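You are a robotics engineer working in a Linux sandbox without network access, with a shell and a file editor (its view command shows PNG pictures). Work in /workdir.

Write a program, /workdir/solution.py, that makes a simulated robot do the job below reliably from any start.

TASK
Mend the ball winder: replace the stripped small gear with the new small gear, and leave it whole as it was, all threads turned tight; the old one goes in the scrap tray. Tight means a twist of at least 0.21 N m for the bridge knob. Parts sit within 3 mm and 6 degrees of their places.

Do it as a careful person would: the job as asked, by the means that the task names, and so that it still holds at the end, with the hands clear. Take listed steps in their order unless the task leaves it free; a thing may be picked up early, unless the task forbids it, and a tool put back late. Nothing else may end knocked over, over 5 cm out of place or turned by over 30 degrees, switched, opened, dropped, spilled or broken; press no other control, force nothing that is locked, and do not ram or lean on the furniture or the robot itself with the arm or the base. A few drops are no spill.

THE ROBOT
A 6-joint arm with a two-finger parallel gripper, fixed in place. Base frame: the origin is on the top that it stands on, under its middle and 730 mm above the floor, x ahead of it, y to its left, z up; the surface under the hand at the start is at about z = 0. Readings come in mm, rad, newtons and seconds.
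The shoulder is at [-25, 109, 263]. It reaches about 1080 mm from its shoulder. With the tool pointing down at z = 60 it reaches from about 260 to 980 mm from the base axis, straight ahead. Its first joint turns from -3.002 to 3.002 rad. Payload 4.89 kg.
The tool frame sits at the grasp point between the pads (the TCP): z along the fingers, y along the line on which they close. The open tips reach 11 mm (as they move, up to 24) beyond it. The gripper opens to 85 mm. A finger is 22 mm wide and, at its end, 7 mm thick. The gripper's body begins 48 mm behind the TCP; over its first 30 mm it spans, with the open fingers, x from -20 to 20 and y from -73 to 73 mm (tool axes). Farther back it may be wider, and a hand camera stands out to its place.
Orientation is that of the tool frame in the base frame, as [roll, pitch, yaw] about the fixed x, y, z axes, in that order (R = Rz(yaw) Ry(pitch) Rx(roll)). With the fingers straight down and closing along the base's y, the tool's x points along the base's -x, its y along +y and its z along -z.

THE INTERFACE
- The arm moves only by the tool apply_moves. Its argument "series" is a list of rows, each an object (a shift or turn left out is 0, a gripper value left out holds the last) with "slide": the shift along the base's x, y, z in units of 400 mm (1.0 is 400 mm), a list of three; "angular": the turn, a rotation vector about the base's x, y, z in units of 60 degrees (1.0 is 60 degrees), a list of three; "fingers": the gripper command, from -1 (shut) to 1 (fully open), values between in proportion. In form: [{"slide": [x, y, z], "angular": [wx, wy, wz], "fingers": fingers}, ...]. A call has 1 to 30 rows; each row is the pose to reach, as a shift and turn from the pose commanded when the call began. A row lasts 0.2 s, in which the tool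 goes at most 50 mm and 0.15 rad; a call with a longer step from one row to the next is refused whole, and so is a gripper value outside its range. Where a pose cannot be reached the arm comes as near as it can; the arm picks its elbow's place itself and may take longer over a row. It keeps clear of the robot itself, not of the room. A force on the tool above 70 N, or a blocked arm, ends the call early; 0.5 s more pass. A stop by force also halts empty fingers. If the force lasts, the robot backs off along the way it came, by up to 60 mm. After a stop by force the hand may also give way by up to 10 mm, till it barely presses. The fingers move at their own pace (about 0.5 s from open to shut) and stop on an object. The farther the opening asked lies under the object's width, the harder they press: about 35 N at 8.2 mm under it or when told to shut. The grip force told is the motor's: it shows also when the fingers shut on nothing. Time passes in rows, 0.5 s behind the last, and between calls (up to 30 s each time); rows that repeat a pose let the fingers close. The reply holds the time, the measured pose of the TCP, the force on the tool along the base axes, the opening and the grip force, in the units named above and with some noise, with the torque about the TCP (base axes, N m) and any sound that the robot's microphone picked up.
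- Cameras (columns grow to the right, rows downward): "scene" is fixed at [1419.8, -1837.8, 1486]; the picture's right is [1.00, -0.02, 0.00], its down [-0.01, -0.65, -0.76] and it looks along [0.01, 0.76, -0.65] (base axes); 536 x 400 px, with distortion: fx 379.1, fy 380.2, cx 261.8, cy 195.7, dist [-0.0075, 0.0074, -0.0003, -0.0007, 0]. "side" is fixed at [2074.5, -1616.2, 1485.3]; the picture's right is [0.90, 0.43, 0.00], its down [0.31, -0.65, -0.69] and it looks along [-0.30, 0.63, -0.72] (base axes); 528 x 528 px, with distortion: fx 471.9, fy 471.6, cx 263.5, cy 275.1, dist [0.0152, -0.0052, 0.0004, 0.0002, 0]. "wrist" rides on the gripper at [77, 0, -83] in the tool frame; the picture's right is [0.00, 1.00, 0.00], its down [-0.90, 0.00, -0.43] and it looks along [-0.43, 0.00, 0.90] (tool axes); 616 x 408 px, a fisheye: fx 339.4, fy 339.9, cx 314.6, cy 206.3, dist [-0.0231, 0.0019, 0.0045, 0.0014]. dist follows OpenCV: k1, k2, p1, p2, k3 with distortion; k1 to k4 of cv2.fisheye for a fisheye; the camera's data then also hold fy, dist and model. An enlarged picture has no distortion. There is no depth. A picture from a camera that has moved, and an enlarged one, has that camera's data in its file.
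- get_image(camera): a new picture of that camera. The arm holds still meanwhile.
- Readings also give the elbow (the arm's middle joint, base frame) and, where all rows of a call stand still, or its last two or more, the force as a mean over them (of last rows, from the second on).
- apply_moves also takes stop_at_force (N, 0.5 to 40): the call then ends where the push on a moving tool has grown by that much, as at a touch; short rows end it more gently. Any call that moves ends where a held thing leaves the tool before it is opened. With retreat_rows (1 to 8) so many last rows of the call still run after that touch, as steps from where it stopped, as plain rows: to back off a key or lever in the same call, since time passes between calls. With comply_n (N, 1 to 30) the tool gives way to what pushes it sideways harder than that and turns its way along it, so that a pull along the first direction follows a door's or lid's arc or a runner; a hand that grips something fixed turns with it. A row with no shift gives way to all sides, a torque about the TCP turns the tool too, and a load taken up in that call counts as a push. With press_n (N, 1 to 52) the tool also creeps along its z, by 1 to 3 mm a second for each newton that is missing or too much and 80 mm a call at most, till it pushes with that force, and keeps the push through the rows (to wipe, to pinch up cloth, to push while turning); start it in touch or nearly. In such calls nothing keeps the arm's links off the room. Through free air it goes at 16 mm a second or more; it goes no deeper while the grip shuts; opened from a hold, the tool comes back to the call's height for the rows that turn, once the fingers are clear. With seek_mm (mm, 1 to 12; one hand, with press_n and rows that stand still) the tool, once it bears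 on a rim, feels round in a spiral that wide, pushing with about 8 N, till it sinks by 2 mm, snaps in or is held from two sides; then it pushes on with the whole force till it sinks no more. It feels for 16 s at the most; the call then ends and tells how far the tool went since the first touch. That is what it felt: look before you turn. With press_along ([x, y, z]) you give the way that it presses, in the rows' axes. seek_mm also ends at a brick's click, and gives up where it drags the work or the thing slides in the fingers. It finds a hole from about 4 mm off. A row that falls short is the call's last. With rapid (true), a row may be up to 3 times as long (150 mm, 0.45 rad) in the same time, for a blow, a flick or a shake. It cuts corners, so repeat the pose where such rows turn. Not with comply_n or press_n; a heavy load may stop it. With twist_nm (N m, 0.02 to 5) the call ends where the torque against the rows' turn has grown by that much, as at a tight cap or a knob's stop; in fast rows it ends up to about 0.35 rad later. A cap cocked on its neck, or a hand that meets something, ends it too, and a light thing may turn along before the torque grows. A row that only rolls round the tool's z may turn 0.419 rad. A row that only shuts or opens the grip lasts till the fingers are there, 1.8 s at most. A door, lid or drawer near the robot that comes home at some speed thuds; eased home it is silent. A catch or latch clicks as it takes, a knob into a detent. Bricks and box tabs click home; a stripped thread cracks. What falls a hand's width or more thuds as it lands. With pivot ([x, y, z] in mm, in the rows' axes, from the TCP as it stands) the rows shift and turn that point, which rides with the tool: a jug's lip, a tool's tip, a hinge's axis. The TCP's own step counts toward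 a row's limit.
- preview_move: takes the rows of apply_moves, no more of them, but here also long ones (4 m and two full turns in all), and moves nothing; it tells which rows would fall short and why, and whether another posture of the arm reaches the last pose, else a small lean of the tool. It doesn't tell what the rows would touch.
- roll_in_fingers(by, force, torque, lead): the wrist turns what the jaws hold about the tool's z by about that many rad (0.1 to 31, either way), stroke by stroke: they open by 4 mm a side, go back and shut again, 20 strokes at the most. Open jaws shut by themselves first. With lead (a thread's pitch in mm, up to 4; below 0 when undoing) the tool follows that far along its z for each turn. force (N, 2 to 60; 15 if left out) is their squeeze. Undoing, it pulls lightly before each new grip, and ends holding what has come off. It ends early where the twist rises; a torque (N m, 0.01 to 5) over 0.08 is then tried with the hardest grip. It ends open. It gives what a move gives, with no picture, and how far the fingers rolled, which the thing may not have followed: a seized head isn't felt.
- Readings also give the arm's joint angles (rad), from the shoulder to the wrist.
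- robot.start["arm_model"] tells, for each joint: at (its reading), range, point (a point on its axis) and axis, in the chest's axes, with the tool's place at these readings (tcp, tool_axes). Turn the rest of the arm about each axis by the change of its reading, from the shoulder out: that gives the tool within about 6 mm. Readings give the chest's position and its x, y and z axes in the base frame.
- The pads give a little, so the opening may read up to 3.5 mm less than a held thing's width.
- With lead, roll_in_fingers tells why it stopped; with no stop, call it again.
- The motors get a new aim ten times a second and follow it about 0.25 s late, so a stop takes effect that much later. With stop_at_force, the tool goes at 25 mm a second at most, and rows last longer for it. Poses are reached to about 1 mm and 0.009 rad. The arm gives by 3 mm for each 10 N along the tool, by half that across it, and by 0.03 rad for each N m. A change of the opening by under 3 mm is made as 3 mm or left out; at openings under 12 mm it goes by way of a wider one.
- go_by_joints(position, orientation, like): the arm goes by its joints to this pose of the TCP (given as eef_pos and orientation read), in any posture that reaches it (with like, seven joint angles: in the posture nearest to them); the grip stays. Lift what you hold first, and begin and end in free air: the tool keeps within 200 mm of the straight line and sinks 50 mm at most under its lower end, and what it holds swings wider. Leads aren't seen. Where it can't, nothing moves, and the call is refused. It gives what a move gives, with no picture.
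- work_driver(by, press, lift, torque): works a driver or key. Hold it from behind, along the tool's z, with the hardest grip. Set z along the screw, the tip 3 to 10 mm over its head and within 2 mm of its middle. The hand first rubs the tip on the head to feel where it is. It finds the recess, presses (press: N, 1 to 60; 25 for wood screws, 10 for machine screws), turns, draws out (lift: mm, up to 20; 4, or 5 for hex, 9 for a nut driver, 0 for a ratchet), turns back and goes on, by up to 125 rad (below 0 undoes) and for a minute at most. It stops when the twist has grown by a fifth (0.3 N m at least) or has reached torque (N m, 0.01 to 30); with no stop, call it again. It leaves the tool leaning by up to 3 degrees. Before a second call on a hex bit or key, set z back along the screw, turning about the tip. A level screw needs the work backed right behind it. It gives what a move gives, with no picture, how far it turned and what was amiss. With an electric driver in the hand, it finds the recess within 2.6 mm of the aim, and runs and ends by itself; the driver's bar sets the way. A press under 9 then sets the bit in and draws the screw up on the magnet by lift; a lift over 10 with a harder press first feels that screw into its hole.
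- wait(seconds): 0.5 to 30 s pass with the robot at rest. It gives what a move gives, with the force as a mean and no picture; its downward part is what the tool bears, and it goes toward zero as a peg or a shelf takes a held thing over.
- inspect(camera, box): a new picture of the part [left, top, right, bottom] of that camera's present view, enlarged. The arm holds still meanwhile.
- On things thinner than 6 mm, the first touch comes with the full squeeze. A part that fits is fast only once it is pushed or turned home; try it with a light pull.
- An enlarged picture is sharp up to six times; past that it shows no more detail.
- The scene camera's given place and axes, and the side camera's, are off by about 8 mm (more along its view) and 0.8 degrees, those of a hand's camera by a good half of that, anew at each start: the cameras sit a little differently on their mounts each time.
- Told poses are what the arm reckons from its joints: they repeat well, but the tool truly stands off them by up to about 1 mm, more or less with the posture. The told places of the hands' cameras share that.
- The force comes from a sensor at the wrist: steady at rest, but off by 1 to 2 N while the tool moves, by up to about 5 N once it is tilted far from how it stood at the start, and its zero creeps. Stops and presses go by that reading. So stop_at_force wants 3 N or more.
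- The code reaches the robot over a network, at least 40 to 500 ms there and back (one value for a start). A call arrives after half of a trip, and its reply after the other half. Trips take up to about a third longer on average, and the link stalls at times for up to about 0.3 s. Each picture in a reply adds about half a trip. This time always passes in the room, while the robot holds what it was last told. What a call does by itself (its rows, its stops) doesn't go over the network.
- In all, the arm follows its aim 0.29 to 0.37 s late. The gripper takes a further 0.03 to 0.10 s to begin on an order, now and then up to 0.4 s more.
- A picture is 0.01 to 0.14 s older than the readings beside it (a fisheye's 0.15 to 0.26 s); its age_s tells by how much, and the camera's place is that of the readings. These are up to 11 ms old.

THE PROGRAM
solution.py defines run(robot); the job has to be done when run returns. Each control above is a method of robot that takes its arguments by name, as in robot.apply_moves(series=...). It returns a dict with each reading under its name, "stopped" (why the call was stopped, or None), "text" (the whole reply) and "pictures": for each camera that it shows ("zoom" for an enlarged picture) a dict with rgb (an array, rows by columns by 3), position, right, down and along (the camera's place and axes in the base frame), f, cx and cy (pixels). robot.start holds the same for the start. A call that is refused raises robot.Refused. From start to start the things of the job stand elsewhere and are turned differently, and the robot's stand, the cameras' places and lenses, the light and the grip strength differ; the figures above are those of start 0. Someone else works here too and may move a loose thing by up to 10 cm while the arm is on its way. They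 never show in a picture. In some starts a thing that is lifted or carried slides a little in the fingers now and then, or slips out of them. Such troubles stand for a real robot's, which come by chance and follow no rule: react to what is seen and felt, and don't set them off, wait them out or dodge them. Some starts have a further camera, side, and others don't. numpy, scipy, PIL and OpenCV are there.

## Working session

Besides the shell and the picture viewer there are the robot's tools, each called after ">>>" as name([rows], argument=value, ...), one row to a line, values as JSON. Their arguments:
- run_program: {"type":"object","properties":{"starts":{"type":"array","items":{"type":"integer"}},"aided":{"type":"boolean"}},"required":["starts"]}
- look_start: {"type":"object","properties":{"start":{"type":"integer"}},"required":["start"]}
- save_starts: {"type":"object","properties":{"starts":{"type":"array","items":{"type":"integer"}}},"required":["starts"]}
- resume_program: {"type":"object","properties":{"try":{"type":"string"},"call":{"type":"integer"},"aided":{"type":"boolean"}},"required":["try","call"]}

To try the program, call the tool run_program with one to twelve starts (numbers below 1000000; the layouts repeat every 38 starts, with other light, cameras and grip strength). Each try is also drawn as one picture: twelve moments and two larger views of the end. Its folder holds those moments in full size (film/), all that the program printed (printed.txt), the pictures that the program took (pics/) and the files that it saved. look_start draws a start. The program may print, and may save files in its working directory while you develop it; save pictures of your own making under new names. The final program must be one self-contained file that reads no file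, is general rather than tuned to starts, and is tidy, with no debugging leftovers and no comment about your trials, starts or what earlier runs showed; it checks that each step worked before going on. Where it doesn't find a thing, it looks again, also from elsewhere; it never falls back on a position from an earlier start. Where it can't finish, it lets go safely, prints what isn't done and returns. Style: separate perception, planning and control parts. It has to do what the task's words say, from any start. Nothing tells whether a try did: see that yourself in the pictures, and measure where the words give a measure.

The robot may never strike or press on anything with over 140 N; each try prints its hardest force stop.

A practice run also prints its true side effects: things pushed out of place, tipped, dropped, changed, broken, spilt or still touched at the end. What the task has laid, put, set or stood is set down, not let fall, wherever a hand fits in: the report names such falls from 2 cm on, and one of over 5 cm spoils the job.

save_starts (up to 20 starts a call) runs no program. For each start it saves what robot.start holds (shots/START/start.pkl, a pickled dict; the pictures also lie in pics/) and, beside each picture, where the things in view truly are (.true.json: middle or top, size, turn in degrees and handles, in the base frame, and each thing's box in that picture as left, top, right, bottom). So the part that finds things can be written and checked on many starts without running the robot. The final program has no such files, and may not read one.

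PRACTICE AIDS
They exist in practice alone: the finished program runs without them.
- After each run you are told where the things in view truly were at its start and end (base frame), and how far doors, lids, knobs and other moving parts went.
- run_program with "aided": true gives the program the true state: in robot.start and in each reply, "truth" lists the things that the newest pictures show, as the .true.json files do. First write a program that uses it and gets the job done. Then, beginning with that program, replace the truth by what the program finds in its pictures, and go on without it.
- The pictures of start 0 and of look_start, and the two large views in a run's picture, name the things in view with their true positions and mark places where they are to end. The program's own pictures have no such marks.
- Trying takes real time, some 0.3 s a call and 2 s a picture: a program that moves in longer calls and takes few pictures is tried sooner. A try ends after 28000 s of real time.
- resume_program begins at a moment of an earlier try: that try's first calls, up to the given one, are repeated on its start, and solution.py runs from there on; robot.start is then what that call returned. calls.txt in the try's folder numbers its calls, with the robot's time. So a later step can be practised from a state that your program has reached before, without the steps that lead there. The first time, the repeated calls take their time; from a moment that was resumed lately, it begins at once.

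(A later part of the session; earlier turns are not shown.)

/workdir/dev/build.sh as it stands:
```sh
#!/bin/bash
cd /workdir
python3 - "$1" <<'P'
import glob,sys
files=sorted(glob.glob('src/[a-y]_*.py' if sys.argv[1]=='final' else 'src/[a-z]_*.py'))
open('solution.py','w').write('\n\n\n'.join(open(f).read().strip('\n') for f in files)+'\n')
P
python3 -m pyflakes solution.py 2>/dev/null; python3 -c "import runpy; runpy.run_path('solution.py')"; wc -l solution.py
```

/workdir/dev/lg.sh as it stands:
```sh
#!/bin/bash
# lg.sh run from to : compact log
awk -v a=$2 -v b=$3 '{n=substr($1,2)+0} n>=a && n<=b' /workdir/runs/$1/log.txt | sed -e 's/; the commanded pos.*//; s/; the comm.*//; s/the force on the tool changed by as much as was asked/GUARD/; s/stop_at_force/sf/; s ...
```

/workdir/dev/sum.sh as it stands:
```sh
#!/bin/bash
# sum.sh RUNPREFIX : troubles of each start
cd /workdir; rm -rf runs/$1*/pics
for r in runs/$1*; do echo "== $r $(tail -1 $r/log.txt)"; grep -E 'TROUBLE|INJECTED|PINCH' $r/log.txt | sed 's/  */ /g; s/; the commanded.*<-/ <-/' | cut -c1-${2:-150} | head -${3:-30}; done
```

```bash
cd /workdir && rm -rf runs/*/pics && cp solution.py /tmp/final_v3.py && dev/build.sh && echo '_steps = Mender.steps; Mender.steps = lambda m: _steps(m)[:1]' >> solution.py
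```

```text
2021 solution.py
```

>>> run_program(starts=[240,215,2,7014])

```text
start 240: the program ran to its end; ended at 110 s after 40 calls; force stops 0; side effects: none; picture: runs/049_start240/film.png
truly, at the start (base frame, mm): wooden gear middle [265.0, 525.0, 58.0], turned 90.0 degrees; new small gear middle [415.0, 210.0, 27.0], turned 42.0 degrees; gear bridge middle [265.0, 486.0, 61.0], turned 90.0 degrees; platter middle [265.0, 430.0, 75.0], turned 90.0 degrees; winding cone middle [265.0, 430.0, 122.0], turned 90.0 degrees; bridge knob middle [265.0, 362.0, 75.0], turned 90.0 degrees; bridge knob middle [265.0, 610.0, 75.0], turned 90.0 degrees; winder crank middle [288.0, 525.0, 95.0], turned 90.0 degrees; end cap middle [265.0, 430.0, 174.0], turned 90.0 degrees; stripped small gear middle [265.0, 430.0, 52.0], turned 90.0 degrees; winder scrap top [244.0, 707.0, 13.0], turned 173.0 degrees; ball winder leaflet middle [7.0, 480.0, 213.0], turned 90.0 degrees
truly, at the end (base frame, mm): wooden gear middle [265.0, 525.0, 58.0], turned 90.0 degrees; new small gear middle [415.0, 210.0, 27.0], turned 42.0 degrees; gear bridge middle [265.0, 486.0, 61.0], turned 90.0 degrees; platter middle [265.0, 430.0, 75.0], turned 90.0 degrees; winding cone middle [265.0, 430.0, 122.0], turned 90.0 degrees; bridge knob middle [265.0, 362.0, 75.0], turned 90.0 degrees; bridge knob middle [265.0, 610.0, 75.0], turned 90.0 degrees; winder crank middle [288.0, 525.0, 95.0], turned 90.0 degrees; end cap middle [265.0, 430.0, 174.0], turned 90.0 degrees; stripped small gear middle [265.0, 430.0, 52.0], turned 90.0 degrees; winder scrap top [244.0, 707.0, 13.0], turned 173.0 degrees; ball winder base middle [265.0, 475.0, 93.0], turned 90.0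 degrees; ball winder kit board middle [310.0, 480.0, 5.0], turned 90.0 degrees; scrap tray middle [244.0, 707.0, 23.0], turned 173.0 degrees; ball winder leaflet middle [7.0, 480.0, 213.0], turned 90.0 degrees
The winder is mended.

start 215: the program ran to its end; ended at 98 s after 40 calls; force stops 0; side effects: none; picture: runs/049_start215/film.png
truly, at the start (base frame, mm): wooden gear middle [265.0, 475.0, 58.0], turned 90.0 degrees; new small gear middle [415.0, 317.0, 27.0], turned -45.0 degrees; gear bridge middle [265.0, 436.0, 61.0], turned 90.0 degrees; platter middle [265.0, 380.0, 75.0], turned 90.0 degrees; winding cone middle [265.0, 380.0, 122.0], turned 90.0 degrees; winder crank middle [288.0, 475.0, 95.0], turned 90.0 degrees; end cap middle [265.0, 380.0, 174.0], turned 90.0 degrees; stripped small gear middle [265.0, 380.0, 52.0], turned 90.0 degrees; winder scrap top [370.0, 720.0, 13.0], turned 90.0 degrees; ball winder leaflet middle [7.0, 430.0, 213.0], turned 90.0 degrees
truly, at the end (base frame, mm): wooden gear middle [265.0, 475.0, 58.0], turned 90.0 degrees; new small gear middle [415.0, 317.0, 27.0], turned -45.0 degrees; gear bridge middle [265.0, 436.0, 61.0], turned 90.0 degrees; platter middle [265.0, 380.0, 75.0], turned 90.0 degrees; winding cone middle [265.0, 380.0, 122.0], turned 90.0 degrees; bridge knob middle [265.0, 312.0, 75.0], turned 90.0 degrees; bridge knob middle [265.0, 560.0, 75.0], turned 90.0 degrees; winder crank middle [288.0, 475.0, 95.0], turned 90.0 degrees; end cap middle [265.0, 380.0, 174.0], turned 90.0 degrees; stripped small gear middle [265.0, 380.0, 52.0], turned 90.0 degrees; winder scrap top [370.0, 720.0, 13.0], turned 90.0 degrees; ball winder base middle [265.0, 425.0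, 93.0], turned 90.0 degrees; ball winder kit board middle [310.0, 430.0, 5.0], turned 90.0 degrees; ball winder leaflet middle [7.0, 430.0, 213.0], turned 90.0 degrees; scrap tray middle [370.0, 720.0, 23.0], turned 90.0 degrees
The winder is mended.

start 2: the program ran to its end; ended at 102 s after 40 calls; force stops 0; side effects: none; picture: runs/049_start2/film.png
truly, at the start (base frame, mm): wooden gear middle [215.0, 575.0, 58.0], turned 90.0 degrees; new small gear middle [384.0, 296.0, 27.0], turned -14.0 degrees; gear bridge middle [215.0, 536.0, 61.0], turned 90.0 degrees; platter middle [215.0, 480.0, 75.0], turned 90.0 degrees; winding cone middle [215.0, 480.0, 122.0], turned 90.0 degrees; bridge knob middle [215.0, 412.0, 75.0], turned 90.0 degrees; winder crank middle [238.0, 575.0, 95.0], turned 90.0 degrees; end cap middle [215.0, 480.0, 174.0], turned 90.0 degrees; stripped small gear middle [215.0, 480.0, 52.0], turned 90.0 degrees; ball winder leaflet middle [-43.0, 530.0, 213.0], turned 90.0 degrees
truly, at the end (base frame, mm): wooden gear middle [215.0, 575.0, 58.0], turned 90.0 degrees; new small gear middle [384.0, 296.0, 27.0], turned -14.0 degrees; gear bridge middle [215.0, 536.0, 61.0], turned 90.0 degrees; platter middle [215.0, 480.0, 75.0], turned 90.0 degrees; winding cone middle [215.0, 480.0, 122.0], turned 90.0 degrees; bridge knob middle [215.0, 412.0, 75.0], turned 90.0 degrees; bridge knob middle [215.0, 660.0, 75.0], turned 90.0 degrees; winder crank middle [238.0, 575.0, 95.0], turned 90.0 degrees; end cap middle [215.0, 480.0, 174.0], turned 90.0 degrees; stripped small gear middle [215.0, 480.0, 52.0], turned 90.0 degrees; winder scrap top [320.0, 820.0, 13.0], turned 90.0 degrees; ball winder base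 middle [215.0, 525.0, 93.0], turned 90.0 degrees; ball winder kit board middle [260.0, 530.0, 5.0], turned 90.0 degrees; ball winder leaflet middle [-43.0, 530.0, 213.0], turned 90.0 degrees; scrap tray middle [320.0, 820.0, 23.0], turned 90.0 degrees
The winder is mended.

start 7014: the program ran to its end; ended at 102 s after 40 calls; force stops 0; side effects: none; picture: runs/049_start7014/film.png
truly, at the start (base frame, mm): wooden gear middle [265.0, 525.0, 58.0], turned 90.0 degrees; new small gear middle [451.0, 204.0, 27.0], turned -115.0 degrees; gear bridge middle [265.0, 486.0, 61.0], turned 90.0 degrees; platter middle [265.0, 430.0, 75.0], turned 90.0 degrees; winding cone middle [265.0, 430.0, 122.0], turned 90.0 degrees; bridge knob middle [265.0, 362.0, 75.0], turned 90.0 degrees; bridge knob middle [265.0, 610.0, 75.0], turned 90.0 degrees; winder crank middle [288.0, 525.0, 95.0], turned 90.0 degrees; end cap middle [265.0, 430.0, 174.0], turned 90.0 degrees; winder scrap top [370.0, 770.0, 13.0], turned 90.0 degrees; ball winder leaflet middle [7.0, 480.0, 213.0], turned 90.0 degrees
truly, at the end (base frame, mm): wooden gear middle [265.0, 525.0, 58.0], turned 90.0 degrees; new small gear middle [451.0, 204.0, 27.0], turned -115.0 degrees; gear bridge middle [265.0, 486.0, 61.0], turned 90.0 degrees; platter middle [265.0, 430.0, 75.0], turned 90.0 degrees; winding cone middle [265.0, 430.0, 122.0], turned 90.0 degrees; bridge knob middle [265.0, 362.0, 75.0], turned 90.0 degrees; bridge knob middle [265.0, 610.0, 75.0], turned 90.0 degrees; winder crank middle [288.0, 525.0, 95.0], turned 90.0 degrees; end cap middle [265.0, 430.0, 174.0], turned 90.0 degrees; stripped small gear middle [265.0, 430.0, 52.0], turned 90.0 degrees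; winder scrap top [370.0, 770.0, 13.0], turned 90.0 degrees; ball winder base middle [265.0, 475.0, 93.0], turned 90.0 degrees; ball winder kit board middle [310.0, 480.0, 5.0], turned 90.0 degrees; ball winder leaflet middle [7.0, 480.0, 213.0], turned 90.0 degrees; scrap tray middle [370.0, 770.0, 23.0], turned 90.0 degrees
The winder is mended.
```

```bash
cd /workdir && dev/sum.sh 049; for s in 240 215 2 7014; do dev/lg.sh 049_start$s 1 4; done; dev/build.sh
```

```text
== runs/049_start2 [40 101s] cpu 34.732179201
== runs/049_start215 [40 98s] cpu 36.73956488899999
== runs/049_start240 [40 109s] cpu 34.743588239
== runs/049_start7014 [40 101s] cpu 37.107576933000004
[1 4s] 16 p [373.1 507. 409.8] o [ 0 25] f [-0.3 0. 0.6] tz 0.02 w 85.1 0.1 
[2 4s] winder 0.88 at [263.6 474.6 92.5] lean 0.0 (no truth)
[3 13s] 10 p [421.4 259. 293.4] o [-1 25] f [-0.1 -0.1 -0.2] tz 0.04 w 85.1 0.0 
[1 4s] 16 p [372.6 507.1 409.7] o [ 0 25] f [1.1 0.3 1.9] tz 0.08 w 85.2 0.1 
[2 4s] winder 0.88 at [264.6 425.9 92.5] lean 0.0 (no truth)
[3 12s] 11 p [423.4 210.9 293.8] o [ 0 25] f [0.4 0.3 2. ] tz 0.12 w 85.2 0.0 
[1 4s] 17 p [373.3 506.4 409.6] o [ 0 25] f [ 0.9 -0.6 0.3] tz -0.01 w 85.3 0.2 
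[2 4s] winder 0.88 at [215. 525.2 92.5] lean 0.0 (no truth)
[3 12s] 9 p [375.5 310.3 294. ] o [ 0 25] f [ 1. -0.8 -0.4] tz 0.0 w 85.3 0.1 
[1 4s] 16 p [372.9 507.4 410.1] o [ 0 25] f [ 1.1 0.4 -0.5] tz 0.02 w 85.2 0.0 
[2 4s] winder 0.87 at [269.5 474.3 92.6] lean 0.0 (no truth)
[3 12s] 10 p [426.6 258.6 293.4] o [ 0 25] f [ 1.2 0.1 -0.8] tz 0.03 w 85.2 0.2 
2021 solution.py
```

>>> run_program(starts=[5015,5016,5017,5018,5019,5020])

```text
start 5015: the program ran to its end; ended at 1889 s after 839 calls; force stops 0; side effects: none; picture: runs/050_start5015/film.png
truly, at the start (base frame, mm): wooden gear middle [265.0, 525.0, 58.0], turned 90.0 degrees; new small gear middle [275.0, 224.0, 27.0], turned -170.0 degrees; gear bridge middle [265.0, 486.0, 61.0], turned 90.0 degrees; platter middle [265.0, 430.0, 75.0], turned 90.0 degrees; winding cone middle [265.0, 430.0, 122.0], turned 90.0 degrees; bridge knob middle [265.0, 362.0, 75.0], turned 90.0 degrees; bridge knob middle [265.0, 610.0, 75.0], turned 90.0 degrees; winder crank middle [288.0, 525.0, 95.0], turned 90.0 degrees; end cap middle [265.0, 430.0, 174.0], turned 90.0 degrees; stripped small gear middle [265.0, 430.0, 52.0], turned 90.0 degrees; winder scrap top [370.0, 770.0, 13.0], turned 90.0 degrees; ball winder base middle [265.0, 475.0, 93.0], turned 90.0 degrees; ball winder kit board middle [310.0, 480.0, 5.0], turned 90.0 degrees; ball winder leaflet middle [7.0, 480.0, 213.0], turned 90.0 degrees
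truly, at the end (base frame, mm): wooden gear middle [263.0, 523.0, 58.0], turned 90.0 degrees; new small gear middle [263.0, 428.0, 52.0], turned -173.0 degrees; gear bridge middle [263.0, 485.0, 61.0], turned 90.0 degrees; platter middle [263.0, 428.0, 75.0], turned 90.0 degrees; winding cone middle [263.0, 428.0, 122.0], turned 90.0 degrees; bridge knob middle [262.0, 360.0, 75.0], turned 106.0 degrees; bridge knob middle [264.0, 608.0, 75.0], turned 54.0 degrees; winder crank middle [286.0, 523.0, 95.0], turned 90.0 degrees; end cap middle [263.0, 428.0, 174.0], turned 15.0 degrees; stripped small gear middle [371.0, 770.0, 31.0], turned 50.0 degrees; winder scrap top [371.0, 770.0, 13.0], turned 90.0 degrees; ball winder base middle [263.0, 473.0, 93.0], turned 90.0 degrees; ball winder kit board middle [311.0, 480.0, 5.0], turned 90.0 degrees; ball winder leaflet middle [7.0, 480.0, 213.0], turned 90.0 degrees; scrap tray middle [371.0, 770.0, 23.0], turned 90.0 degrees
end cap: it slipped from the fingers
right bridge knob: it slipped from the fingers
right bridge knob: it does not stand upright yet
crank: it slipped from the fingers
crank: it has to be set down and taken anew
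The winder is mended.

start 5016: the program ran to its end; ended at 6146 s after 2472 calls; force stops 0; side effects: none; picture: runs/050_start5016/film.png
truly, at the start (base frame, mm): wooden gear middle [265.0, 525.0, 58.0], turned 90.0 degrees; new small gear middle [453.0, 254.0, 27.0], turned -142.0 degrees; gear bridge middle [265.0, 486.0, 61.0], turned 90.0 degrees; platter middle [265.0, 430.0, 75.0], turned 90.0 degrees; winding cone middle [265.0, 430.0, 122.0], turned 90.0 degrees; bridge knob middle [265.0, 362.0, 75.0], turned 90.0 degrees; bridge knob middle [265.0, 610.0, 75.0], turned 90.0 degrees; winder crank middle [288.0, 525.0, 95.0], turned 90.0 degrees; end cap middle [265.0, 430.0, 174.0], turned 90.0 degrees; stripped small gear middle [265.0, 430.0, 52.0], turned 90.0 degrees; winder scrap top [370.0, 770.0, 13.0], turned 90.0 degrees; ball winder base middle [265.0, 475.0, 93.0], turned 90.0 degrees; ball winder kit board middle [310.0, 480.0, 5.0], turned 90.0 degrees; ball winder leaflet middle [7.0, 480.0, 213.0], turned 90.0 degrees
truly, at the end (base frame, mm): wooden gear middle [264.0, 524.0, 58.0], turned 90.0 degrees; new small gear middle [264.0, 429.0, 52.0], turned -140.0 degrees; gear bridge middle [264.0, 484.0, 61.0], turned 90.0 degrees; platter middle [260.0, 236.0, 14.0], turned 88.0 degrees; winding cone middle [249.0, 704.0, 51.0], turned 90.0 degrees; bridge knob middle [263.0, 361.0, 75.0], turned 124.0 degrees; bridge knob middle [515.0, 383.0, 13.0], turned -120.0 degrees; winder crank middle [380.0, 164.0, 33.0], turned 90.0 degrees; stripped small gear middle [370.0, 770.0, 31.0], turned 50.0 degrees; winder scrap top [370.0, 770.0, 13.0], turned 90.0 degrees; scrap tray middle [370.0, 770.0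, 23.0], turned 90.0 degrees; ball winder kit board middle [310.0, 480.0, 5.0], turned 90.0 degrees; ball winder base middle [264.0, 474.0, 93.0], turned 90.0 degrees
right bridge knob: it slipped from the fingers
right bridge knob: it has to be set down and taken anew
right bridge knob: it slipped from the fingers
right bridge knob: the right bridge knob was not found
right bridge knob: the right bridge knob was not found
right bridge knob: the right bridge knob was not found
right bridge knob: the right bridge knob was not found
right bridge knob: the hand has no room to take it
right bridge knob: the right bridge knob was not found
right bridge knob: the arm fell short
Stopped, because the right bridge knob could not be moved. Not done: put on the right bridge knob, put on the crank, put on the platter, put on the winding cone, put on the end cap, check the scrap tray.

start 5017: the program ran to its end; ended at 1497 s after 731 calls; force stops 0; side effects: none; picture: runs/050_start5017/film.png
truly, at the start (base frame, mm): wooden gear middle [265.0, 525.0, 58.0], turned 90.0 degrees; new small gear middle [435.0, 164.0, 27.0], turned -21.0 degrees; gear bridge middle [265.0, 486.0, 61.0], turned 90.0 degrees; platter middle [265.0, 430.0, 75.0], turned 90.0 degrees; winding cone middle [265.0, 430.0, 122.0], turned 90.0 degrees; bridge knob middle [265.0, 362.0, 75.0], turned 90.0 degrees; bridge knob middle [265.0, 610.0, 75.0], turned 90.0 degrees; winder crank middle [288.0, 525.0, 95.0], turned 90.0 degrees; end cap middle [265.0, 430.0, 174.0], turned 90.0 degrees; stripped small gear middle [265.0, 430.0, 52.0], turned 90.0 degrees; winder scrap top [292.0, 706.0, 13.0], turned 94.0 degrees; ball winder leaflet middle [7.0, 480.0, 213.0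], turned 90.0 degrees; ball winder base middle [265.0, 475.0, 93.0], turned 90.0 degrees; ball winder kit board middle [310.0, 480.0, 5.0], turned 90.0 degrees; scrap tray middle [292.0, 706.0, 23.0], turned 94.0 degrees
truly, at the end (base frame, mm): wooden gear middle [263.0, 524.0, 58.0], turned 90.0 degrees; new small gear middle [263.0, 429.0, 52.0], turned -25.0 degrees; gear bridge middle [263.0, 485.0, 61.0], turned 90.0 degrees; platter middle [264.0, 429.0, 75.0], turned 90.0 degrees; winding cone middle [263.0, 429.0, 122.0], turned 91.0 degrees; bridge knob middle [263.0, 361.0, 75.0], turned 88.0 degrees; bridge knob middle [264.0, 609.0, 75.0], turned 121.0 degrees; winder crank middle [286.0, 524.0, 95.0], turned 90.0 degrees; end cap middle [263.0, 429.0, 174.0], turned 86.0 degrees; stripped small gear middle [292.0, 706.0, 31.0], turned 90.0 degrees; winder scrap top [292.0, 706.0, 13.0], turned 94.0 degrees; ball winder base middle [263.0, 474.0, 93.0], turned 90.0 degrees; ball winder kit board middle [310.0, 480.0, 5.0], turned 90.0 degrees; scrap tray middle [292.0, 706.0, 23.0], turned 94.0 degrees; ball winder leaflet middle [7.0, 480.0, 213.0], turned 90.0 degrees
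end cap: it slipped from the fingers
left bridge knob: it slipped from the fingers
end cap: it slipped from the fingers
The winder is mended.

start 5018: the program ran to its end; ended at 905 s after 474 calls; force stops 0; side effects: none; picture: runs/050_start5018/film.png
truly, at the start (base frame, mm): wooden gear middle [215.0, 575.0, 58.0], turned 90.0 degrees; new small gear middle [384.0, 296.0, 27.0], turned -14.0 degrees; gear bridge middle [215.0, 536.0, 61.0], turned 90.0 degrees; platter middle [215.0, 480.0, 75.0], turned 90.0 degrees; winding cone middle [215.0, 480.0, 122.0], turned 90.0 degrees; bridge knob middle [215.0, 412.0, 75.0], turned 90.0 degrees; bridge knob middle [215.0, 660.0, 75.0], turned 90.0 degrees; winder crank middle [238.0, 575.0, 95.0], turned 90.0 degrees; end cap middle [215.0, 480.0, 174.0], turned 90.0 degrees; winder scrap top [320.0, 820.0, 13.0], turned 90.0 degrees; ball winder base middle [215.0, 525.0, 93.0], turned 90.0 degrees; ball winder kit board middle [260.0, 530.0, 5.0], turned 90.0 degrees
truly, at the end (base frame, mm): wooden gear middle [215.0, 574.0, 58.0], turned 90.0 degrees; new small gear middle [340.0, 334.0, 27.0], turned -19.0 degrees; gear bridge middle [214.0, 535.0, 61.0], turned 90.0 degrees; platter middle [212.0, 284.0, 14.0], turned 90.0 degrees; winding cone middle [200.0, 751.0, 51.0], turned 90.0 degrees; bridge knob middle [393.0, 259.0, 18.0], turned -88.0 degrees; bridge knob middle [297.0, 248.0, 18.0], turned 82.0 degrees; winder crank middle [165.0, 824.0, 33.0], turned 90.0 degrees; end cap middle [332.0, 704.0, 17.0], turned 90.0 degrees; stripped small gear middle [214.0, 479.0, 52.0], turned 90.0 degrees; winder scrap top [320.0, 820.0, 13.0], turned 90.0 degrees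; ball winder kit board middle [260.0, 530.0, 5.0], turned 90.0 degrees; ball winder base middle [214.0, 524.0, 93.0], turned 90.0 degrees
right bridge knob: it slipped from the fingers
left bridge knob: it slipped from the fingers
left bridge knob: it slipped from the fingers
left bridge knob: it slipped from the fingers
gear bridge: the arm fell short
gear bridge: the gear bridge was not found
gear bridge: the gear bridge was not found
gear bridge: the gear bridge was not found
gear bridge: the gear bridge was not found
gear bridge: the gear bridge was not found
gear bridge: the gear bridge was not found
gear bridge: the gear bridge was not found
gear bridge: the gear bridge was not found
gear bridge: the gear bridge was not found
Stopped, because the gear bridge could not be moved. Not done: take off the gear bridge, scrap the stripped gear, put on the new gear, put on the gear bridge, put on the left bridge knob, put on the right bridge knob, put on the crank, put on the platter, put on the winding cone, put on the end cap, check the scrap tray.

start 5019: the program ran to its end; ended at 3102 s after 1296 calls; force stops 0; side effects: winder knob1 on the floor; picture: runs/050_start5019/film.png
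truly, at the start (base frame, mm): wooden gear middle [265.0, 525.0, 58.0], turned 90.0 degrees; new small gear middle [301.0, 223.0, 27.0], turned 84.0 degrees; gear bridge middle [265.0, 486.0, 61.0], turned 90.0 degrees; platter middle [265.0, 430.0, 75.0], turned 90.0 degrees; winding cone middle [265.0, 430.0, 122.0], turned 90.0 degrees; bridge knob middle [265.0, 362.0, 75.0], turned 90.0 degrees; bridge knob middle [265.0, 610.0, 75.0], turned 90.0 degrees; winder crank middle [288.0, 525.0, 95.0], turned 90.0 degrees; end cap middle [265.0, 430.0, 174.0], turned 90.0 degrees; stripped small gear middle [265.0, 430.0, 52.0], turned 90.0 degrees; winder scrap top [370.0, 770.0, 13.0], turned 90.0 degrees; ball winder leaflet middle [3.0, 480.0, 213.0], turned 90.0 degrees; ball winder base middle [265.0, 475.0, 93.0], turned 90.0 degrees; ball winder kit board middle [310.0, 480.0, 5.0], turned 90.0 degrees
truly, at the end (base frame, mm): wooden gear middle [265.0, 525.0, 58.0], turned 90.0 degrees; new small gear middle [265.0, 430.0, 52.0], turned 90.0 degrees; gear bridge middle [264.0, 486.0, 61.0], turned 90.0 degrees; platter middle [404.0, 248.0, 14.0], turned 90.0 degrees; winding cone middle [416.0, 128.0, 51.0], turned 90.0 degrees; bridge knob middle [264.0, 361.0, 75.0], turned 103.0 degrees; winder crank middle [344.0, 669.0, 33.0], turned -90.0 degrees; end cap middle [224.0, 693.0, 17.0], turned 99.0 degrees; stripped small gear middle [370.0, 770.0, 31.0], turned 50.0 degrees; winder scrap top [371.0, 770.0, 13.0], turned 90.0 degrees; ball winder base middle [265.0, 474.0, 93.0], turned 90.0 degrees; ball winder kit board middle [311.0, 480.0, 5.0], turned 90.0 degrees; ball winder leaflet middle [3.0, 480.0, 213.0], turned 90.0 degrees; scrap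 tray middle [371.0, 770.0, 23.0], turned 90.0 degrees
end cap: it slipped from the fingers
right bridge knob: it slipped from the fingers
right bridge knob: it has to be set down and taken anew
right bridge knob: it has to be set down and taken anew
right bridge knob: it slipped from the fingers
right bridge knob: the hand has no room to take it
right bridge knob: the right bridge knob was not found
right bridge knob: the right bridge knob was not found
right bridge knob: the right bridge knob was not found
right bridge knob: the right bridge knob was not found
right bridge knob: the right bridge knob was not found
right bridge knob: the right bridge knob was not found
Stopped, because the right bridge knob could not be moved. Not done: put on the right bridge knob, put on the crank, put on the platter, put on the winding cone, put on the end cap, check the scrap tray.

start 5020: the program ran to its end; ended at 2039 s after 918 calls; force stops 0; side effects: none; picture: runs/050_start5020/film.png
truly, at the start (base frame, mm): wooden gear middle [265.0, 525.0, 58.0], turned 90.0 degrees; new small gear middle [316.0, 166.0, 27.0], turned -80.0 degrees; gear bridge middle [265.0, 486.0, 61.0], turned 90.0 degrees; platter middle [265.0, 430.0, 75.0], turned 90.0 degrees; winding cone middle [265.0, 430.0, 122.0], turned 90.0 degrees; bridge knob middle [265.0, 362.0, 75.0], turned 90.0 degrees; bridge knob middle [265.0, 610.0, 75.0], turned 90.0 degrees; winder crank middle [288.0, 525.0, 95.0], turned 90.0 degrees; end cap middle [265.0, 430.0, 174.0], turned 90.0 degrees; stripped small gear middle [265.0, 430.0, 52.0], turned 90.0 degrees; winder scrap top [370.0, 770.0, 13.0], turned 90.0 degrees; ball winder leaflet middle [7.0, 480.0, 213.0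], turned 90.0 degrees
truly, at the end (base frame, mm): wooden gear middle [264.0, 525.0, 58.0], turned 89.0 degrees; new small gear middle [263.0, 430.0, 52.0], turned -74.0 degrees; gear bridge middle [263.0, 486.0, 61.0], turned 89.0 degrees; platter middle [263.0, 429.0, 75.0], turned 90.0 degrees; winding cone middle [262.0, 429.0, 122.0], turned 89.0 degrees; bridge knob middle [262.0, 362.0, 75.0], turned 129.0 degrees; bridge knob middle [264.0, 610.0, 75.0], turned 122.0 degrees; winder crank middle [287.0, 524.0, 95.0], turned 89.0 degrees; end cap middle [262.0, 430.0, 174.0], turned 14.0 degrees; stripped small gear middle [371.0, 770.0, 31.0], turned 33.0 degrees; winder scrap top [371.0, 771.0, 13.0], turned 90.0 degrees; ball winder base middle [263.0, 475.0, 93.0], turned 89.0 degrees; ball winder kit board middle [311.0, 481.0, 5.0], turned 90.0 degrees; ball winder leaflet middle [7.0, 480.0, 213.0], turned 90.0 degrees; scrap tray middle [371.0, 771.0, 23.0], turned 90.0 degrees
end cap: it slipped from the fingers
stripped gear: it slipped from the fingers
stripped gear: it slipped from the fingers
crank: it slipped from the fingers
The winder is mended.
```

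```bash
cd /workdir && dev/sum.sh 050 170 24
```

```text
== runs/050_start5015 [836 1888s] cpu 269.987188418
[50 118s] INJECTED DROP end cap 3 14
[51 124s] TROUBLE it slipped from the fingers <- move/park/travel/fly/follow/run/call
[213 455s] INJECTED DROP right bridge knob 3 15
[214 462s] TROUBLE it slipped from the fingers <- move/park/travel/fly/follow/run/call
[234 507s] grasp right bridge knob [346.8 681.4 33.8] [ 68.5 -10. ] w 27.96328288765564 rest lean 102 PINCH
[255 558s] TROUBLE it does not stand upright yet <- _run_module_as_main/_run_code/<module>/run/run/move/park
[273 593s] grasp right bridge knob [257.5 150.6 37.9] [-70.2 -30. ] w 28.018018015149575 rest lean 2 PINCH
[629 1430s] INJECTED DROP crank 8 22
[630 1436s] TROUBLE it slipped from the fingers <- put_on/line_up/travel/fly/follow/run/call
[705 1635s] TROUBLE the arm finds no way there <- find/sightings/examine/tour/fly/route
[712 1654s] grasp crank [442.2 188.7 35.3] [130.2 -30. ] w 15.858924393643598 rest lean 2 PINCH
[724 1676s] TROUBLE it has to be set down and taken anew <- <module>/run/run/move/put_on/line_up/aim
== runs/050_start5016 [2470 6146s] cpu 2198.3306893970002
[449 964s] INJECTED DROP right bridge knob 7 26
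[450 970s] TROUBLE it slipped from the fingers <- put_on/line_up/travel/fly/follow/run/call
[470 1009s] grasp right bridge knob [494.2 143. 28.8] [-44.4 10. ] w 28.103767650360588 rest lean 0 PINCH
[476 1023s] grasp right bridge knob [497.3 139.1 27. ] [-44.7 30. ] w 28.110514410661207 rest lean 0 PINCH
[482 1036s] grasp right bridge knob [493.9 142.5 28.8] [135.2 -10. ] w 28.112950909458746 rest lean 0 PINCH
[494 1058s] TROUBLE it has to be set down and taken anew <- <module>/run/run/move/put_on/line_up/aim
[494 1058s] INJECTED DROP right bridge knob 10 25
[495 1065s] TROUBLE it slipped from the fingers <- recover/park/travel/fly/follow/run/call
[606 1325s] TROUBLE the arm finds no way there <- find/sightings/examine/tour/fly/route
[609 1347s] TROUBLE the right bridge knob was not found <- <module>/run/run/move/recover/find
[693 1560s] grasp right bridge knob [419.8 766.7 59.7] [ 30.3 -20. ] w 22.41147032299761 rest lean 90 PINCH
[696 1569s] grasp right bridge knob [421.1 767.9 46.5] [-43.9 0. ] w 28.435457760318716 rest lean 90 PINCH
[704 1590s] grasp right bridge knob [420.6 765. 60.4] [-29. -20.] w 22.06265323182228 rest lean 90 PINCH
[795 1821s] grasp right bridge knob [422.9 752.9 56.9] [-44.9 20. ] w 21.52407258150047 rest lean 90 PINCH
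[868 2018s] grasp right bridge knob [419.9 764.1 58.7] [-29.9 -20. ] w 22.687085829766215 rest lean 90 PINCH
[971 2318s] grasp right bridge knob [419.8 786.6 59.7] [ 29.9 -20. ] w 22.720873610070136 rest lean 90 PINCH
[1065 2571s] TROUBLE the right bridge knob was not found <- run/move/take/reach_for/locate/find
[1164 2835s] grasp right bridge knob [424.8 770.5 61.7] [179.8 -10. ] w 23.978023339175905 rest lean 9 PINCH
[1255 3063s] TROUBLE the right bridge knob was not found <- run/move/take/reach_for/locate/find
[1347 3289s] TROUBLE the right bridge knob was not found <- <module>/run/run/move/recover/find
[1440 3536s] grasp right bridge knob [425.3 765.2 50.8] [-45.9 40. ] w 24.32037457068656 rest lean 90 PINCH
[1546 3812s] grasp right bridge knob [420.7 787. 58.8] [-30. 20.] w 22.68022946990608 rest lean 90 PINCH
[1670 4151s] TROUBLE the hand has no room to take it <- run/run/move/take/reach_for/grasp
[1777 4403s] grasp right bridge knob [419.9 760.4 58.9] [ 29.9 -20. ] w 24.73146819717343 rest lean 90 PINCH
== runs/050_start5017 [728 1496s] cpu 150.789226605
[50 108s] INJECTED DROP end cap 6 14
[51 115s] TROUBLE it slipped from the fingers <- move/park/travel/fly/follow/run/call
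[284 572s] INJECTED DROP left bridge knob 3 22
[285 580s] TROUBLE it slipped from the fingers <- move/park/travel/fly/follow/run/call
[679 1408s] INJECTED DROP end cap 8 17
[680 1413s] TROUBLE it slipped from the fingers <- put_on/line_up/travel/fly/follow/run/call
== runs/050_start5018 [471 905s] cpu 209.340964791
[181 349s] INJECTED DROP right bridge knob 13 20
[182 357s] TROUBLE it slipped from the fingers <- move/park/travel/fly/follow/run/call
[202 393s] grasp right bridge knob [306.2 400.9 39.7] [10.4 0. ] w 28.113569534758298 rest lean 1 PINCH
[285 551s] INJECTED DROP left bridge knob 17 22
[286 559s] TROUBLE it slipped from the fingers <- move/park/travel/fly/follow/run/call
[319 617s] TROUBLE it slipped from the fingers <- find/sightings/<genexpr>/tour/fly/follow/run/call
[351 671s] grasp left bridge knob [363.4 310.9 46.8] [139.6 -30. ] w 28.07707498287577 rest lean 2 PINCH
[363 712s] INJECTED DROP left bridge knob 7 23
[364 742s] TROUBLE it slipped from the fingers <- move/park/travel/fly/follow/run/call
[384 777s] grasp left bridge knob [338.8 195.4 29.4] [-29.9 60. ] w 28.137317591528422 rest lean 0 PINCH
[406 844s] TROUBLE the arm fell short <- move/take/reach_for/travel/fly/follow/run
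[407 845s] TROUBLE the arm fell short <- find/sightings/<genexpr>/tour/fly/follow/run
[408 846s] TROUBLE the arm fell short <- find/sightings/<genexpr>/tour/fly/follow/run
[409 846s] TROUBLE the arm fell short <- find/sightings/<genexpr>/tour/fly/follow/run
[410 847s] TROUBLE the arm fell short <- find/sightings/<genexpr>/tour/fly/follow/run
[411 848s] TROUBLE the arm fell short <- find/sightings/<genexpr>/tour/fly/follow/run
[412 849s] TROUBLE the arm fell short <- find/sightings/<genexpr>/tour/fly/follow/run
[413 850s] TROUBLE the arm fell short <- find/sightings/<genexpr>/tour/fly/follow/run
[414 851s] TROUBLE the arm fell short <- find/sightings/<genexpr>/tour/fly/follow/run
[414 851s] TROUBLE the gear bridge was not found <- <module>/run/run/move/recover/find
[415 852s] TROUBLE the arm fell short <- find/sightings/<genexpr>/tour/fly/follow/run
[416 853s] TROUBLE the arm fell short <- find/sightings/<genexpr>/tour/fly/follow/run
[417 854s] TROUBLE the arm fell short <- find/sightings/<genexpr>/tour/fly/follow/run
[418 855s] TROUBLE the arm fell short <- find/sightings/<genexpr>/tour/fly/follow/run
== runs/050_start5019 [1293 3102s] cpu 1093.417961275
[50 116s] INJECTED DROP end cap 3 13
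[51 122s] TROUBLE it slipped from the fingers <- move/park/travel/fly/follow/run/call
[254 558s] INJECTED DROP right bridge knob 7 22
[255 566s] TROUBLE it slipped from the fingers <- move/park/travel/fly/follow/run/call
[340 773s] grasp right bridge knob [299.6 649.4 42.6] [-100.9 0. ] w 28.94003078190009 rest lean 11 PINCH
[613 1397s] grasp right bridge knob [236.9 270.1 35.9] [-15. 0.] w 28.06711218671618 rest lean 0 PINCH
[625 1418s] TROUBLE it has to be set down and taken anew <- <module>/run/run/move/put_on/line_up/aim
[650 1462s] TROUBLE it has to be set down and taken anew <- <module>/run/run/move/put_on/line_up/aim
[675 1505s] INJECTED DROP right bridge knob 12 23
[676 1511s] TROUBLE it slipped from the fingers <- put_on/line_up/travel/fly/follow/run/call
[706 1588s] TROUBLE the arm finds no way there <- find/sightings/examine/tour/fly/route
[713 1609s] grasp right bridge knob [423.2 761.3 58.2] [-45.3 20. ] w 21.51915064812252 rest lean 90 PINCH
[780 1787s] TROUBLE the hand has no room to take it <- run/run/move/take/reach_for/grasp
[874 2044s] TROUBLE the right bridge knob was not found <- <module>/run/run/move/recover/find
[966 2274s] TROUBLE the right bridge knob was not found <- <module>/run/run/move/recover/find
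[1037 2457s] TROUBLE the right bridge knob was not found <- <module>/run/run/move/recover/find
[1111 2658s] TROUBLE the right bridge knob was not found <- <module>/run/run/move/recover/find
[1173 2808s] TROUBLE the right bridge knob was not found <- <module>/run/run/move/recover/find
[1223 2931s] TROUBLE the arm finds no way there <- find/sightings/examine/tour/fly/route
[1230 2951s] grasp right bridge knob [423.2 757.3 57. ] [-44.8 20. ] w 21.64460158386538 rest lean 90 PINCH
[1291 3094s] TROUBLE the right bridge knob was not found <- run/move/take/reach_for/locate/find
[1291 3094s] TROUBLE the right bridge knob could not be moved <- _run_module_as_main/_run_code/<module>/run/run/move
== runs/050_start5020 [915 2039s] cpu 439.018006763
[50 115s] INJECTED DROP end cap 6 11
[51 122s] TROUBLE it slipped from the fingers <- move/park/travel/fly/follow/run/call
[145 341s] grasp end cap [325.1 295.8 41.2] [ 90. -30.] w 21.65344265860276 rest lean 1 PINCH
[400 839s] INJECTED DROP stripped gear 9 15
[401 845s] TROUBLE it slipped from the fingers <- move/scrap/travel/fly/follow/run/call
[459 1002s] INJECTED DROP stripped gear 3 9
[460 1006s] TROUBLE it slipped from the fingers <- move/scrap/travel/fly/follow/run/call
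[749 1679s] TROUBLE it slipped from the fingers <- run/move/take/lift/creep/run/call
```

```bash
cd /workdir && cat src/d_z_search.py
```

```text
class Clues:
    """What the colours in some pictures say for and against a thing being somewhere."""

    def __init__(self, views, thing, scene):
        self.views, self.thing, self.charts = views, thing, []
        lookalikes = [(other.shape, pose) for other, pose in scene.poses.items()
                      if other is not thing and other.colour == thing.colour]
        for view in views:
            owners = view.owners(scene.solids([thing]))
            novelty = self.novelty(view, owners) * (view.owners(lookalikes) == 0)
            matching = np.dstack([view.shows(colour) for colour in thing.colours])
            chart = np.where(matching, 1.4 * novelty[..., None] - 0.4, -1)
            chart[owners == 1] = chart[[0, -1]] = chart[:, [0, -1]] = 0
            self.charts.append(cv2.GaussianBlur(np.float32(chart), (0, 0), 1.0).reshape(chart.shape))

    @staticmethod
    def novelty(view, owners):
        """Per pixel, from 0 to 1: how much it differs from the usual colour of the known piece that it should show."""
        usual = np.zeros((owners.max() + 1, 3))
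        for number in np.unique(owners):
            usual[number] = np.median(view.colours[owners == number], axis=0)
        oddness = (((view.colours - usual[owners]) / (0.14, 0.1, 0.9)) ** 2).sum(axis=2)
        return np.where(owners > 0, 1 - np.exp(-oddness ** 2), 1)

    def hints(self, points):
        """How much each point looks like the middle of a patch of the thing's colour and size."""
        total = 0.0
        for view, chart in zip(self.views, self.charts):
            width = self.thing.shape.size * view.focal[0] / view.camera[2, 3]
            core, round_it = (cv2.blur(np.maximum(chart[..., 0], 0), (int(k * width) + 1,) * 2) for k in (0.7, 2))
            pixels = view.project(points)
            total = total + pick(core - round_it, pixels) * view.contains(pixels)
        return total

    def rate(self, poses):
        """For many poses, the evidence within the thing's silhouettes less that just outside them."""
        shape, total = self.thing.shape, 0.0
        middles, _, pieces = shape.patches
        for view, chart in zip(self.views, self.charts):
            ways = unit(apply(inverse(poses), origin(view.camera)) - shape.middle)
            nearness = np.exp(80 * (np.float32(ways @ DIRECTIONS.T) - 1))
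            areas, round_it = (nearness @ table / nearness.sum(axis=1, keepdims=True) for table in shape.exposure)
            inside = pick(chart, view.project(apply(poses, middles)), pieces)
            outside = pick(chart, view.project(apply(poses, shape.halo)), pieces)
            total += (areas * inside).sum(axis=1) / shape.size ** 2
            total -= 0.7 * np.average(np.maximum(outside, 0), axis=1, weights=round_it)
        return total / len(self.views)


def distinct(features, count, spacing):
    """The indices of the first rows that lie so far apart."""
    chosen, free = [], np.ones(len(features), bool)
    while free.any() and len(chosen) < count:
        chosen.append(free.argmax())
        free &= np.linalg.norm(features - features[chosen[-1]], axis=1) > spacing
    return np.array(chosen, int)


def climb(rate, thing, poses, freedom, count, axes=LEVEL, settle=lambda poses: poses):
    """Improve many poses by random steps, dropping the worst on the way, till `count` differing ones are left."""
    middle, size = thing.shape.middle, thing.shape.size
    landmarks = middle + size * np.array([(0, 0, 0.5), (0, 0, -0.5), (0, 0.5 * (thing.period > 30), 0)])
    spread = np.array(freedom) * np.repeat([size, np.pi / 180], 3)
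    for scale, room in zip(np.geomspace(1, 0.1, 18), np.geomspace(200, count, 18)):
        steps = RANDOM.normal(size=(len(poses), 2 + 300 // len(poses), 6)) * scale * spread
        steps[:, 0] = 0
        pivots = np.tile(axes, (len(poses), 1, 1, 1))
        pivots[:, 0, :3, 3] = apply(poses, middle)
        trials = settle((pivots @ nudge(steps) @ inverse(pivots) @ poses[:, None]).reshape(-1, 4, 4))
        rates = rate(trials).reshape(len(poses), -1)
        ranked = (np.arange(len(poses)) * rates.shape[1] + rates.argmax(axis=1))[np.argsort(-rates.max(axis=1))]
        features = apply(trials[ranked], landmarks).reshape(len(ranked), -1)
        poses = trials[ranked[distinct(features, round(room), 0.3 * size)]]
    return poses


def candidates(clues, scene, ruled_out=()):
    """Poses on or beside the mat, upright and toppled, at which a thing would best explain its colour."""
    thing, shape = clues.thing, clues.thing.shape
    ground = scene.relief(without=list(scene.poses))
    relief = scene.relief(without=[thing, BACKDROP]) if isinstance(thing, Part) else ground
    area = cv2.dilate(scene.mat, np.ones((31, 31))) >= scene.mat.max()
    for point in ruled_out:
        area &= np.linalg.norm(GRID - point[:2], axis=2) > shape.size + 10
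    places = GRID[::2, ::2][area[::2, ::2]]
    centre = shape.patches[0].mean(axis=0)
    places = np.vstack([np.c_[places, under(chart, places) + centre[2]] for chart in (ground, relief)])
    hints = clues.hints(places)
    places = places[np.argsort(-hints)[:np.sum(hints > max(0.4 * hints.max(), 0.05))]]
    places = places[distinct(places, 8, shape.size)]

    def settle(poses):
        points = apply(poses, shape.hull)
        sunk = (under(ground, points) - points[..., 2]).max(axis=1)
        afloat = (points[..., 2] - under(relief, points)).min(axis=1)
        poses[:, 2, 3] += np.maximum(sunk, 0) - np.maximum(afloat, 0)
        return poses

    def rate(poses):
        return clues.rate(poses) - ~under(area, apply(poses, centre))

    def best(turns, freedom, count):
        poses = np.array([shift(*place) @ spin @ shift(*-centre) for place in places for spin in turns])
        return list(climb(rate, thing, poses, freedom, count, settle=settle)) if len(places) else []

    upright = best([turn("z", yaw) for yaw in range(0, int(thing.period) + 1, 15)], (0.15, 0.15, 0.05, 0, 0, 8), 3)
    tumbles = [twist(rotvec) for rotvec in Rotation.random(40 + int(thing.period / 3), RANDOM).as_rotvec()]
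    return upright + (best(tumbles, (0.15, 0.15, 0.1, 20, 20, 20), 6) if isinstance(thing, Part) else [])


def likeness(views, thing, pose, others):
    """Up to 1 if enough of a thing's surface is in view, and most of that has the right colour."""
    middles, normals, pieces = thing.shape.patches
    sums = []
    for view in filter(lambda view: view.fisheye, views):
        areas = np.maximum((unit(apply(inverse(pose), origin(view.camera)) - middles) * normals).sum(axis=1), 0)
        shown = areas * view.visible(apply(pose, middles + unit(normals)), [(thing.shape, pose), *others])
        matching = np.dstack([view.shows(colour) for colour in thing.colours])
        sums.append((shown @ pick(matching, view.project(apply(pose, middles)), pieces), shown.sum(), areas.sum()))
    right, shown, whole = np.transpose(sums)
    return min(right.sum() / max(shown.sum(), 1) / 0.6, 1) * min((shown / np.maximum(whole, 1)).max() / 0.2, 1)


def refit(views, solids, guess, freedom, others, pivot=None, starts=(LEVEL,)):
    """Fit near a guess, and also farther afield in case the thing has moved."""
    near = fit_edges(views, solids, guess, np.minimum(freedom, 1.0), (1.5, 1.0), others, pivot)
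    if near.support > CERTAIN:
        return near
    far = best_of(fit_edges(views, solids, guess @ start, freedom, (7, 3.5, 1.5, 1.0), others, pivot)
                  for start in starts)
    return far if far.support > near.support + 0.04 else near


def judged(fit, views, thing, others):
    """A fit whose support also counts the colours."""
    return replace(fit, support=fit.support * likeness(views, thing, fit.pose, others))


def sight(views, scene, thing, guess):
    """Fit a thing that stands or lies about where it is guessed to."""
    members = scene.members(thing)
    solids, others = [(member.shape, place) for member, place in members.items()], scene.solids(without=members)
    starts = [turn("z", third * thing.period / 3) for third in (0, 1, -1)] if 0 < thing.period < 30 else [LEVEL]
    if lean(guess) < UPRIGHT:
        freedom = (8, 8, 0.5, 3 * (thing is CRANK), 0, min(thing.period, 6))
        fit = refit(views, solids, levelled(guess), freedom, others, starts=starts)
    else:
        fit = refit(views, solids, guess, (8, 8, 2, 10, 10, 10), others, shift(*thing.middle(guess)), starts)
    return fit if thing is WINDER else judged(fit, views, thing, others)


def sight_on_post(views, scene, part, height=0.0):
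    """Fit a part that is taken to be on its post, at about that height above its home."""
    freedom, others = (0.7, 0.7, 5, 0, 0, min(part.period, 6)), scene.solids([part])
    fit = refit(views, [(part.shape, LEVEL)], raised(scene.home(part), height), freedom, others)
    return judged(fit, views, part, others)


def sight_in_hand(views, scene, part, held):
    """Fit a part between the fingers, where it may have slid and turned; poses are in the tool frame."""
    tool = views[0].tool

    def fit_from(guess):
        freedom = (5, 0.7, 5, 0.5, 8, min(part.period, 4))
        return judged(refit(views, [(part.shape, LEVEL)], guess, freedom, (), tool @ shift(z=15)), views, part, ())

    fit = fit_from(tool @ held)
    if fit.support < LIKELY:
        swings = [tool @ shift(z=15 + slide) @ turn("y", swing) @ shift(z=-15) @ held
                  for slide in (-10, 0, 10, 20) for swing in range(-75, 76, 15)]
        clues = Clues(views[-1:], part, scene)
        rival = best_of(map(fit_from, climb(clues.rate, part, np.array(swings), (0.15, 0, 0.15, 1, 12, 4), 6, tool)))
        fit = rival if rival.support > fit.support + 0.08 else fit
    return replace(fit, pose=inverse(tool) @ fit.pose)


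def sight_closely(fit, views, thing, others):
    """A fit with the support that it has in the enlarged pictures, each of which may be a little off by itself."""
    supports = [fit_edges([view], [(thing.shape, LEVEL)], fit.pose, (1, 1, 1, 0, 0, 0), (1.5, 1.0), others).support
                for view in views if not view.fisheye]
    return judged(replace(fit, support=np.mean(supports)), views, thing, others) if supports else fit


def search(views, scene, thing, ruled_out=(), hunches=()):
    """The best fit of a thing anywhere in some pictures, but for the surroundings of some points."""
    if not views:
        return NO_FIT
    clues = Clues([view for view in views if view.fisheye], thing, scene)
    reverse = thing.shape.reversed("z" if thing.period == 360 else "x")
    guesses = [pose @ twin for pose in (*hunches, *candidates(clues, scene, ruled_out)) for twin in (LEVEL, reverse)]
    if thing in (PLATTER, BRIDGE):   # alike on both faces
        guesses = [pose @ thing.shape.reversed("x") if lean(pose) > 90 else pose for pose in guesses]
    fits = [sight(views, scene, thing, pose) for pose in guesses if isinstance(thing, Part) or lean(pose) < UPRIGHT]
    if isinstance(thing, Part):
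        fits += [sight_on_post(views, scene, thing, height) for height in (0, 5, 10)]
        taken = [*ruled_out, *(each.middle(pose) for each, pose in scene.poses.items()
                               if isinstance(each, Part) and each is not thing)]
        fits = [fit for fit in fits if np.linalg.norm(taken - thing.middle(fit.pose), axis=1).min() > 12]

    def merit(fit):
        return fit.support + 0.3 * clues.rate(fit.pose[None])[0] + 0.05 * (lean(fit.pose) < UPRIGHT)

    return max((sight_closely(fit, views, thing, scene.solids([thing])) for fit in fits), key=merit, default=NO_FIT)


def stands(fit, views, scene, thing):
    """Whether a fit is good, with no clearly better one elsewhere in the pictures."""
    if not SURE < fit.support < CERTAIN or thing is WINDER:
        return fit.support > SURE
    rival = search(views, scene, thing)
    return rival.support < fit.support + 0.15 or alike(rival.pose, fit.pose, 5, 360)


def is_hidden(view, scene, thing):
    """Whether other things cover most of the place where a thing is taken to be."""
    points = apply(scene.poses[thing], thing.shape.skin)
    return view.visible(points, scene.solids([thing])).sum() < 0.4 * view.visible(points).sum()


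def is_gone(view, scene, thing):
    """Whether the bare mat shows where a thing is taken to be."""
    (middles, normals, _), pose = thing.shape.patches, scene.poses[thing]
    areas = np.maximum(normals @ pose[2, :3], 0)
    points = apply(pose, middles - 2 * unit(normals))
    near = np.linalg.norm(points - origin(view.camera), axis=1) < 600
    shown = near & view.visible(points, scene.solids([thing]))
    return np.average(shown & pick(view.shows(GREEN), view.project(points)), weights=areas) > 0.25


def calibrate(views, guess):
    """Fit the whole winder and the camera's mount together, best to pictures from several sides."""
    for view in views:
        view.mount = LEVEL
    solids = [(WINDER.shape, LEVEL)] + [(part.shape, part.home) for part in COVERING]
    return fit_edges(views, solids, guess, (10, 10, 0.5, 0, 0, 3), (12, 8, 5, 3, 1.5, 1.5),
                     mount_freedom=(5, 5, 5, 0.7, 0.7, 0.7))


def search_winder(view):
    guesses = candidates(Clues([view], WINDER, Scene()), Scene())
    return best_of(calibrate([view], pose @ twin) for pose in guesses for twin in (LEVEL, WINDER.shape.reversed("z")))
```

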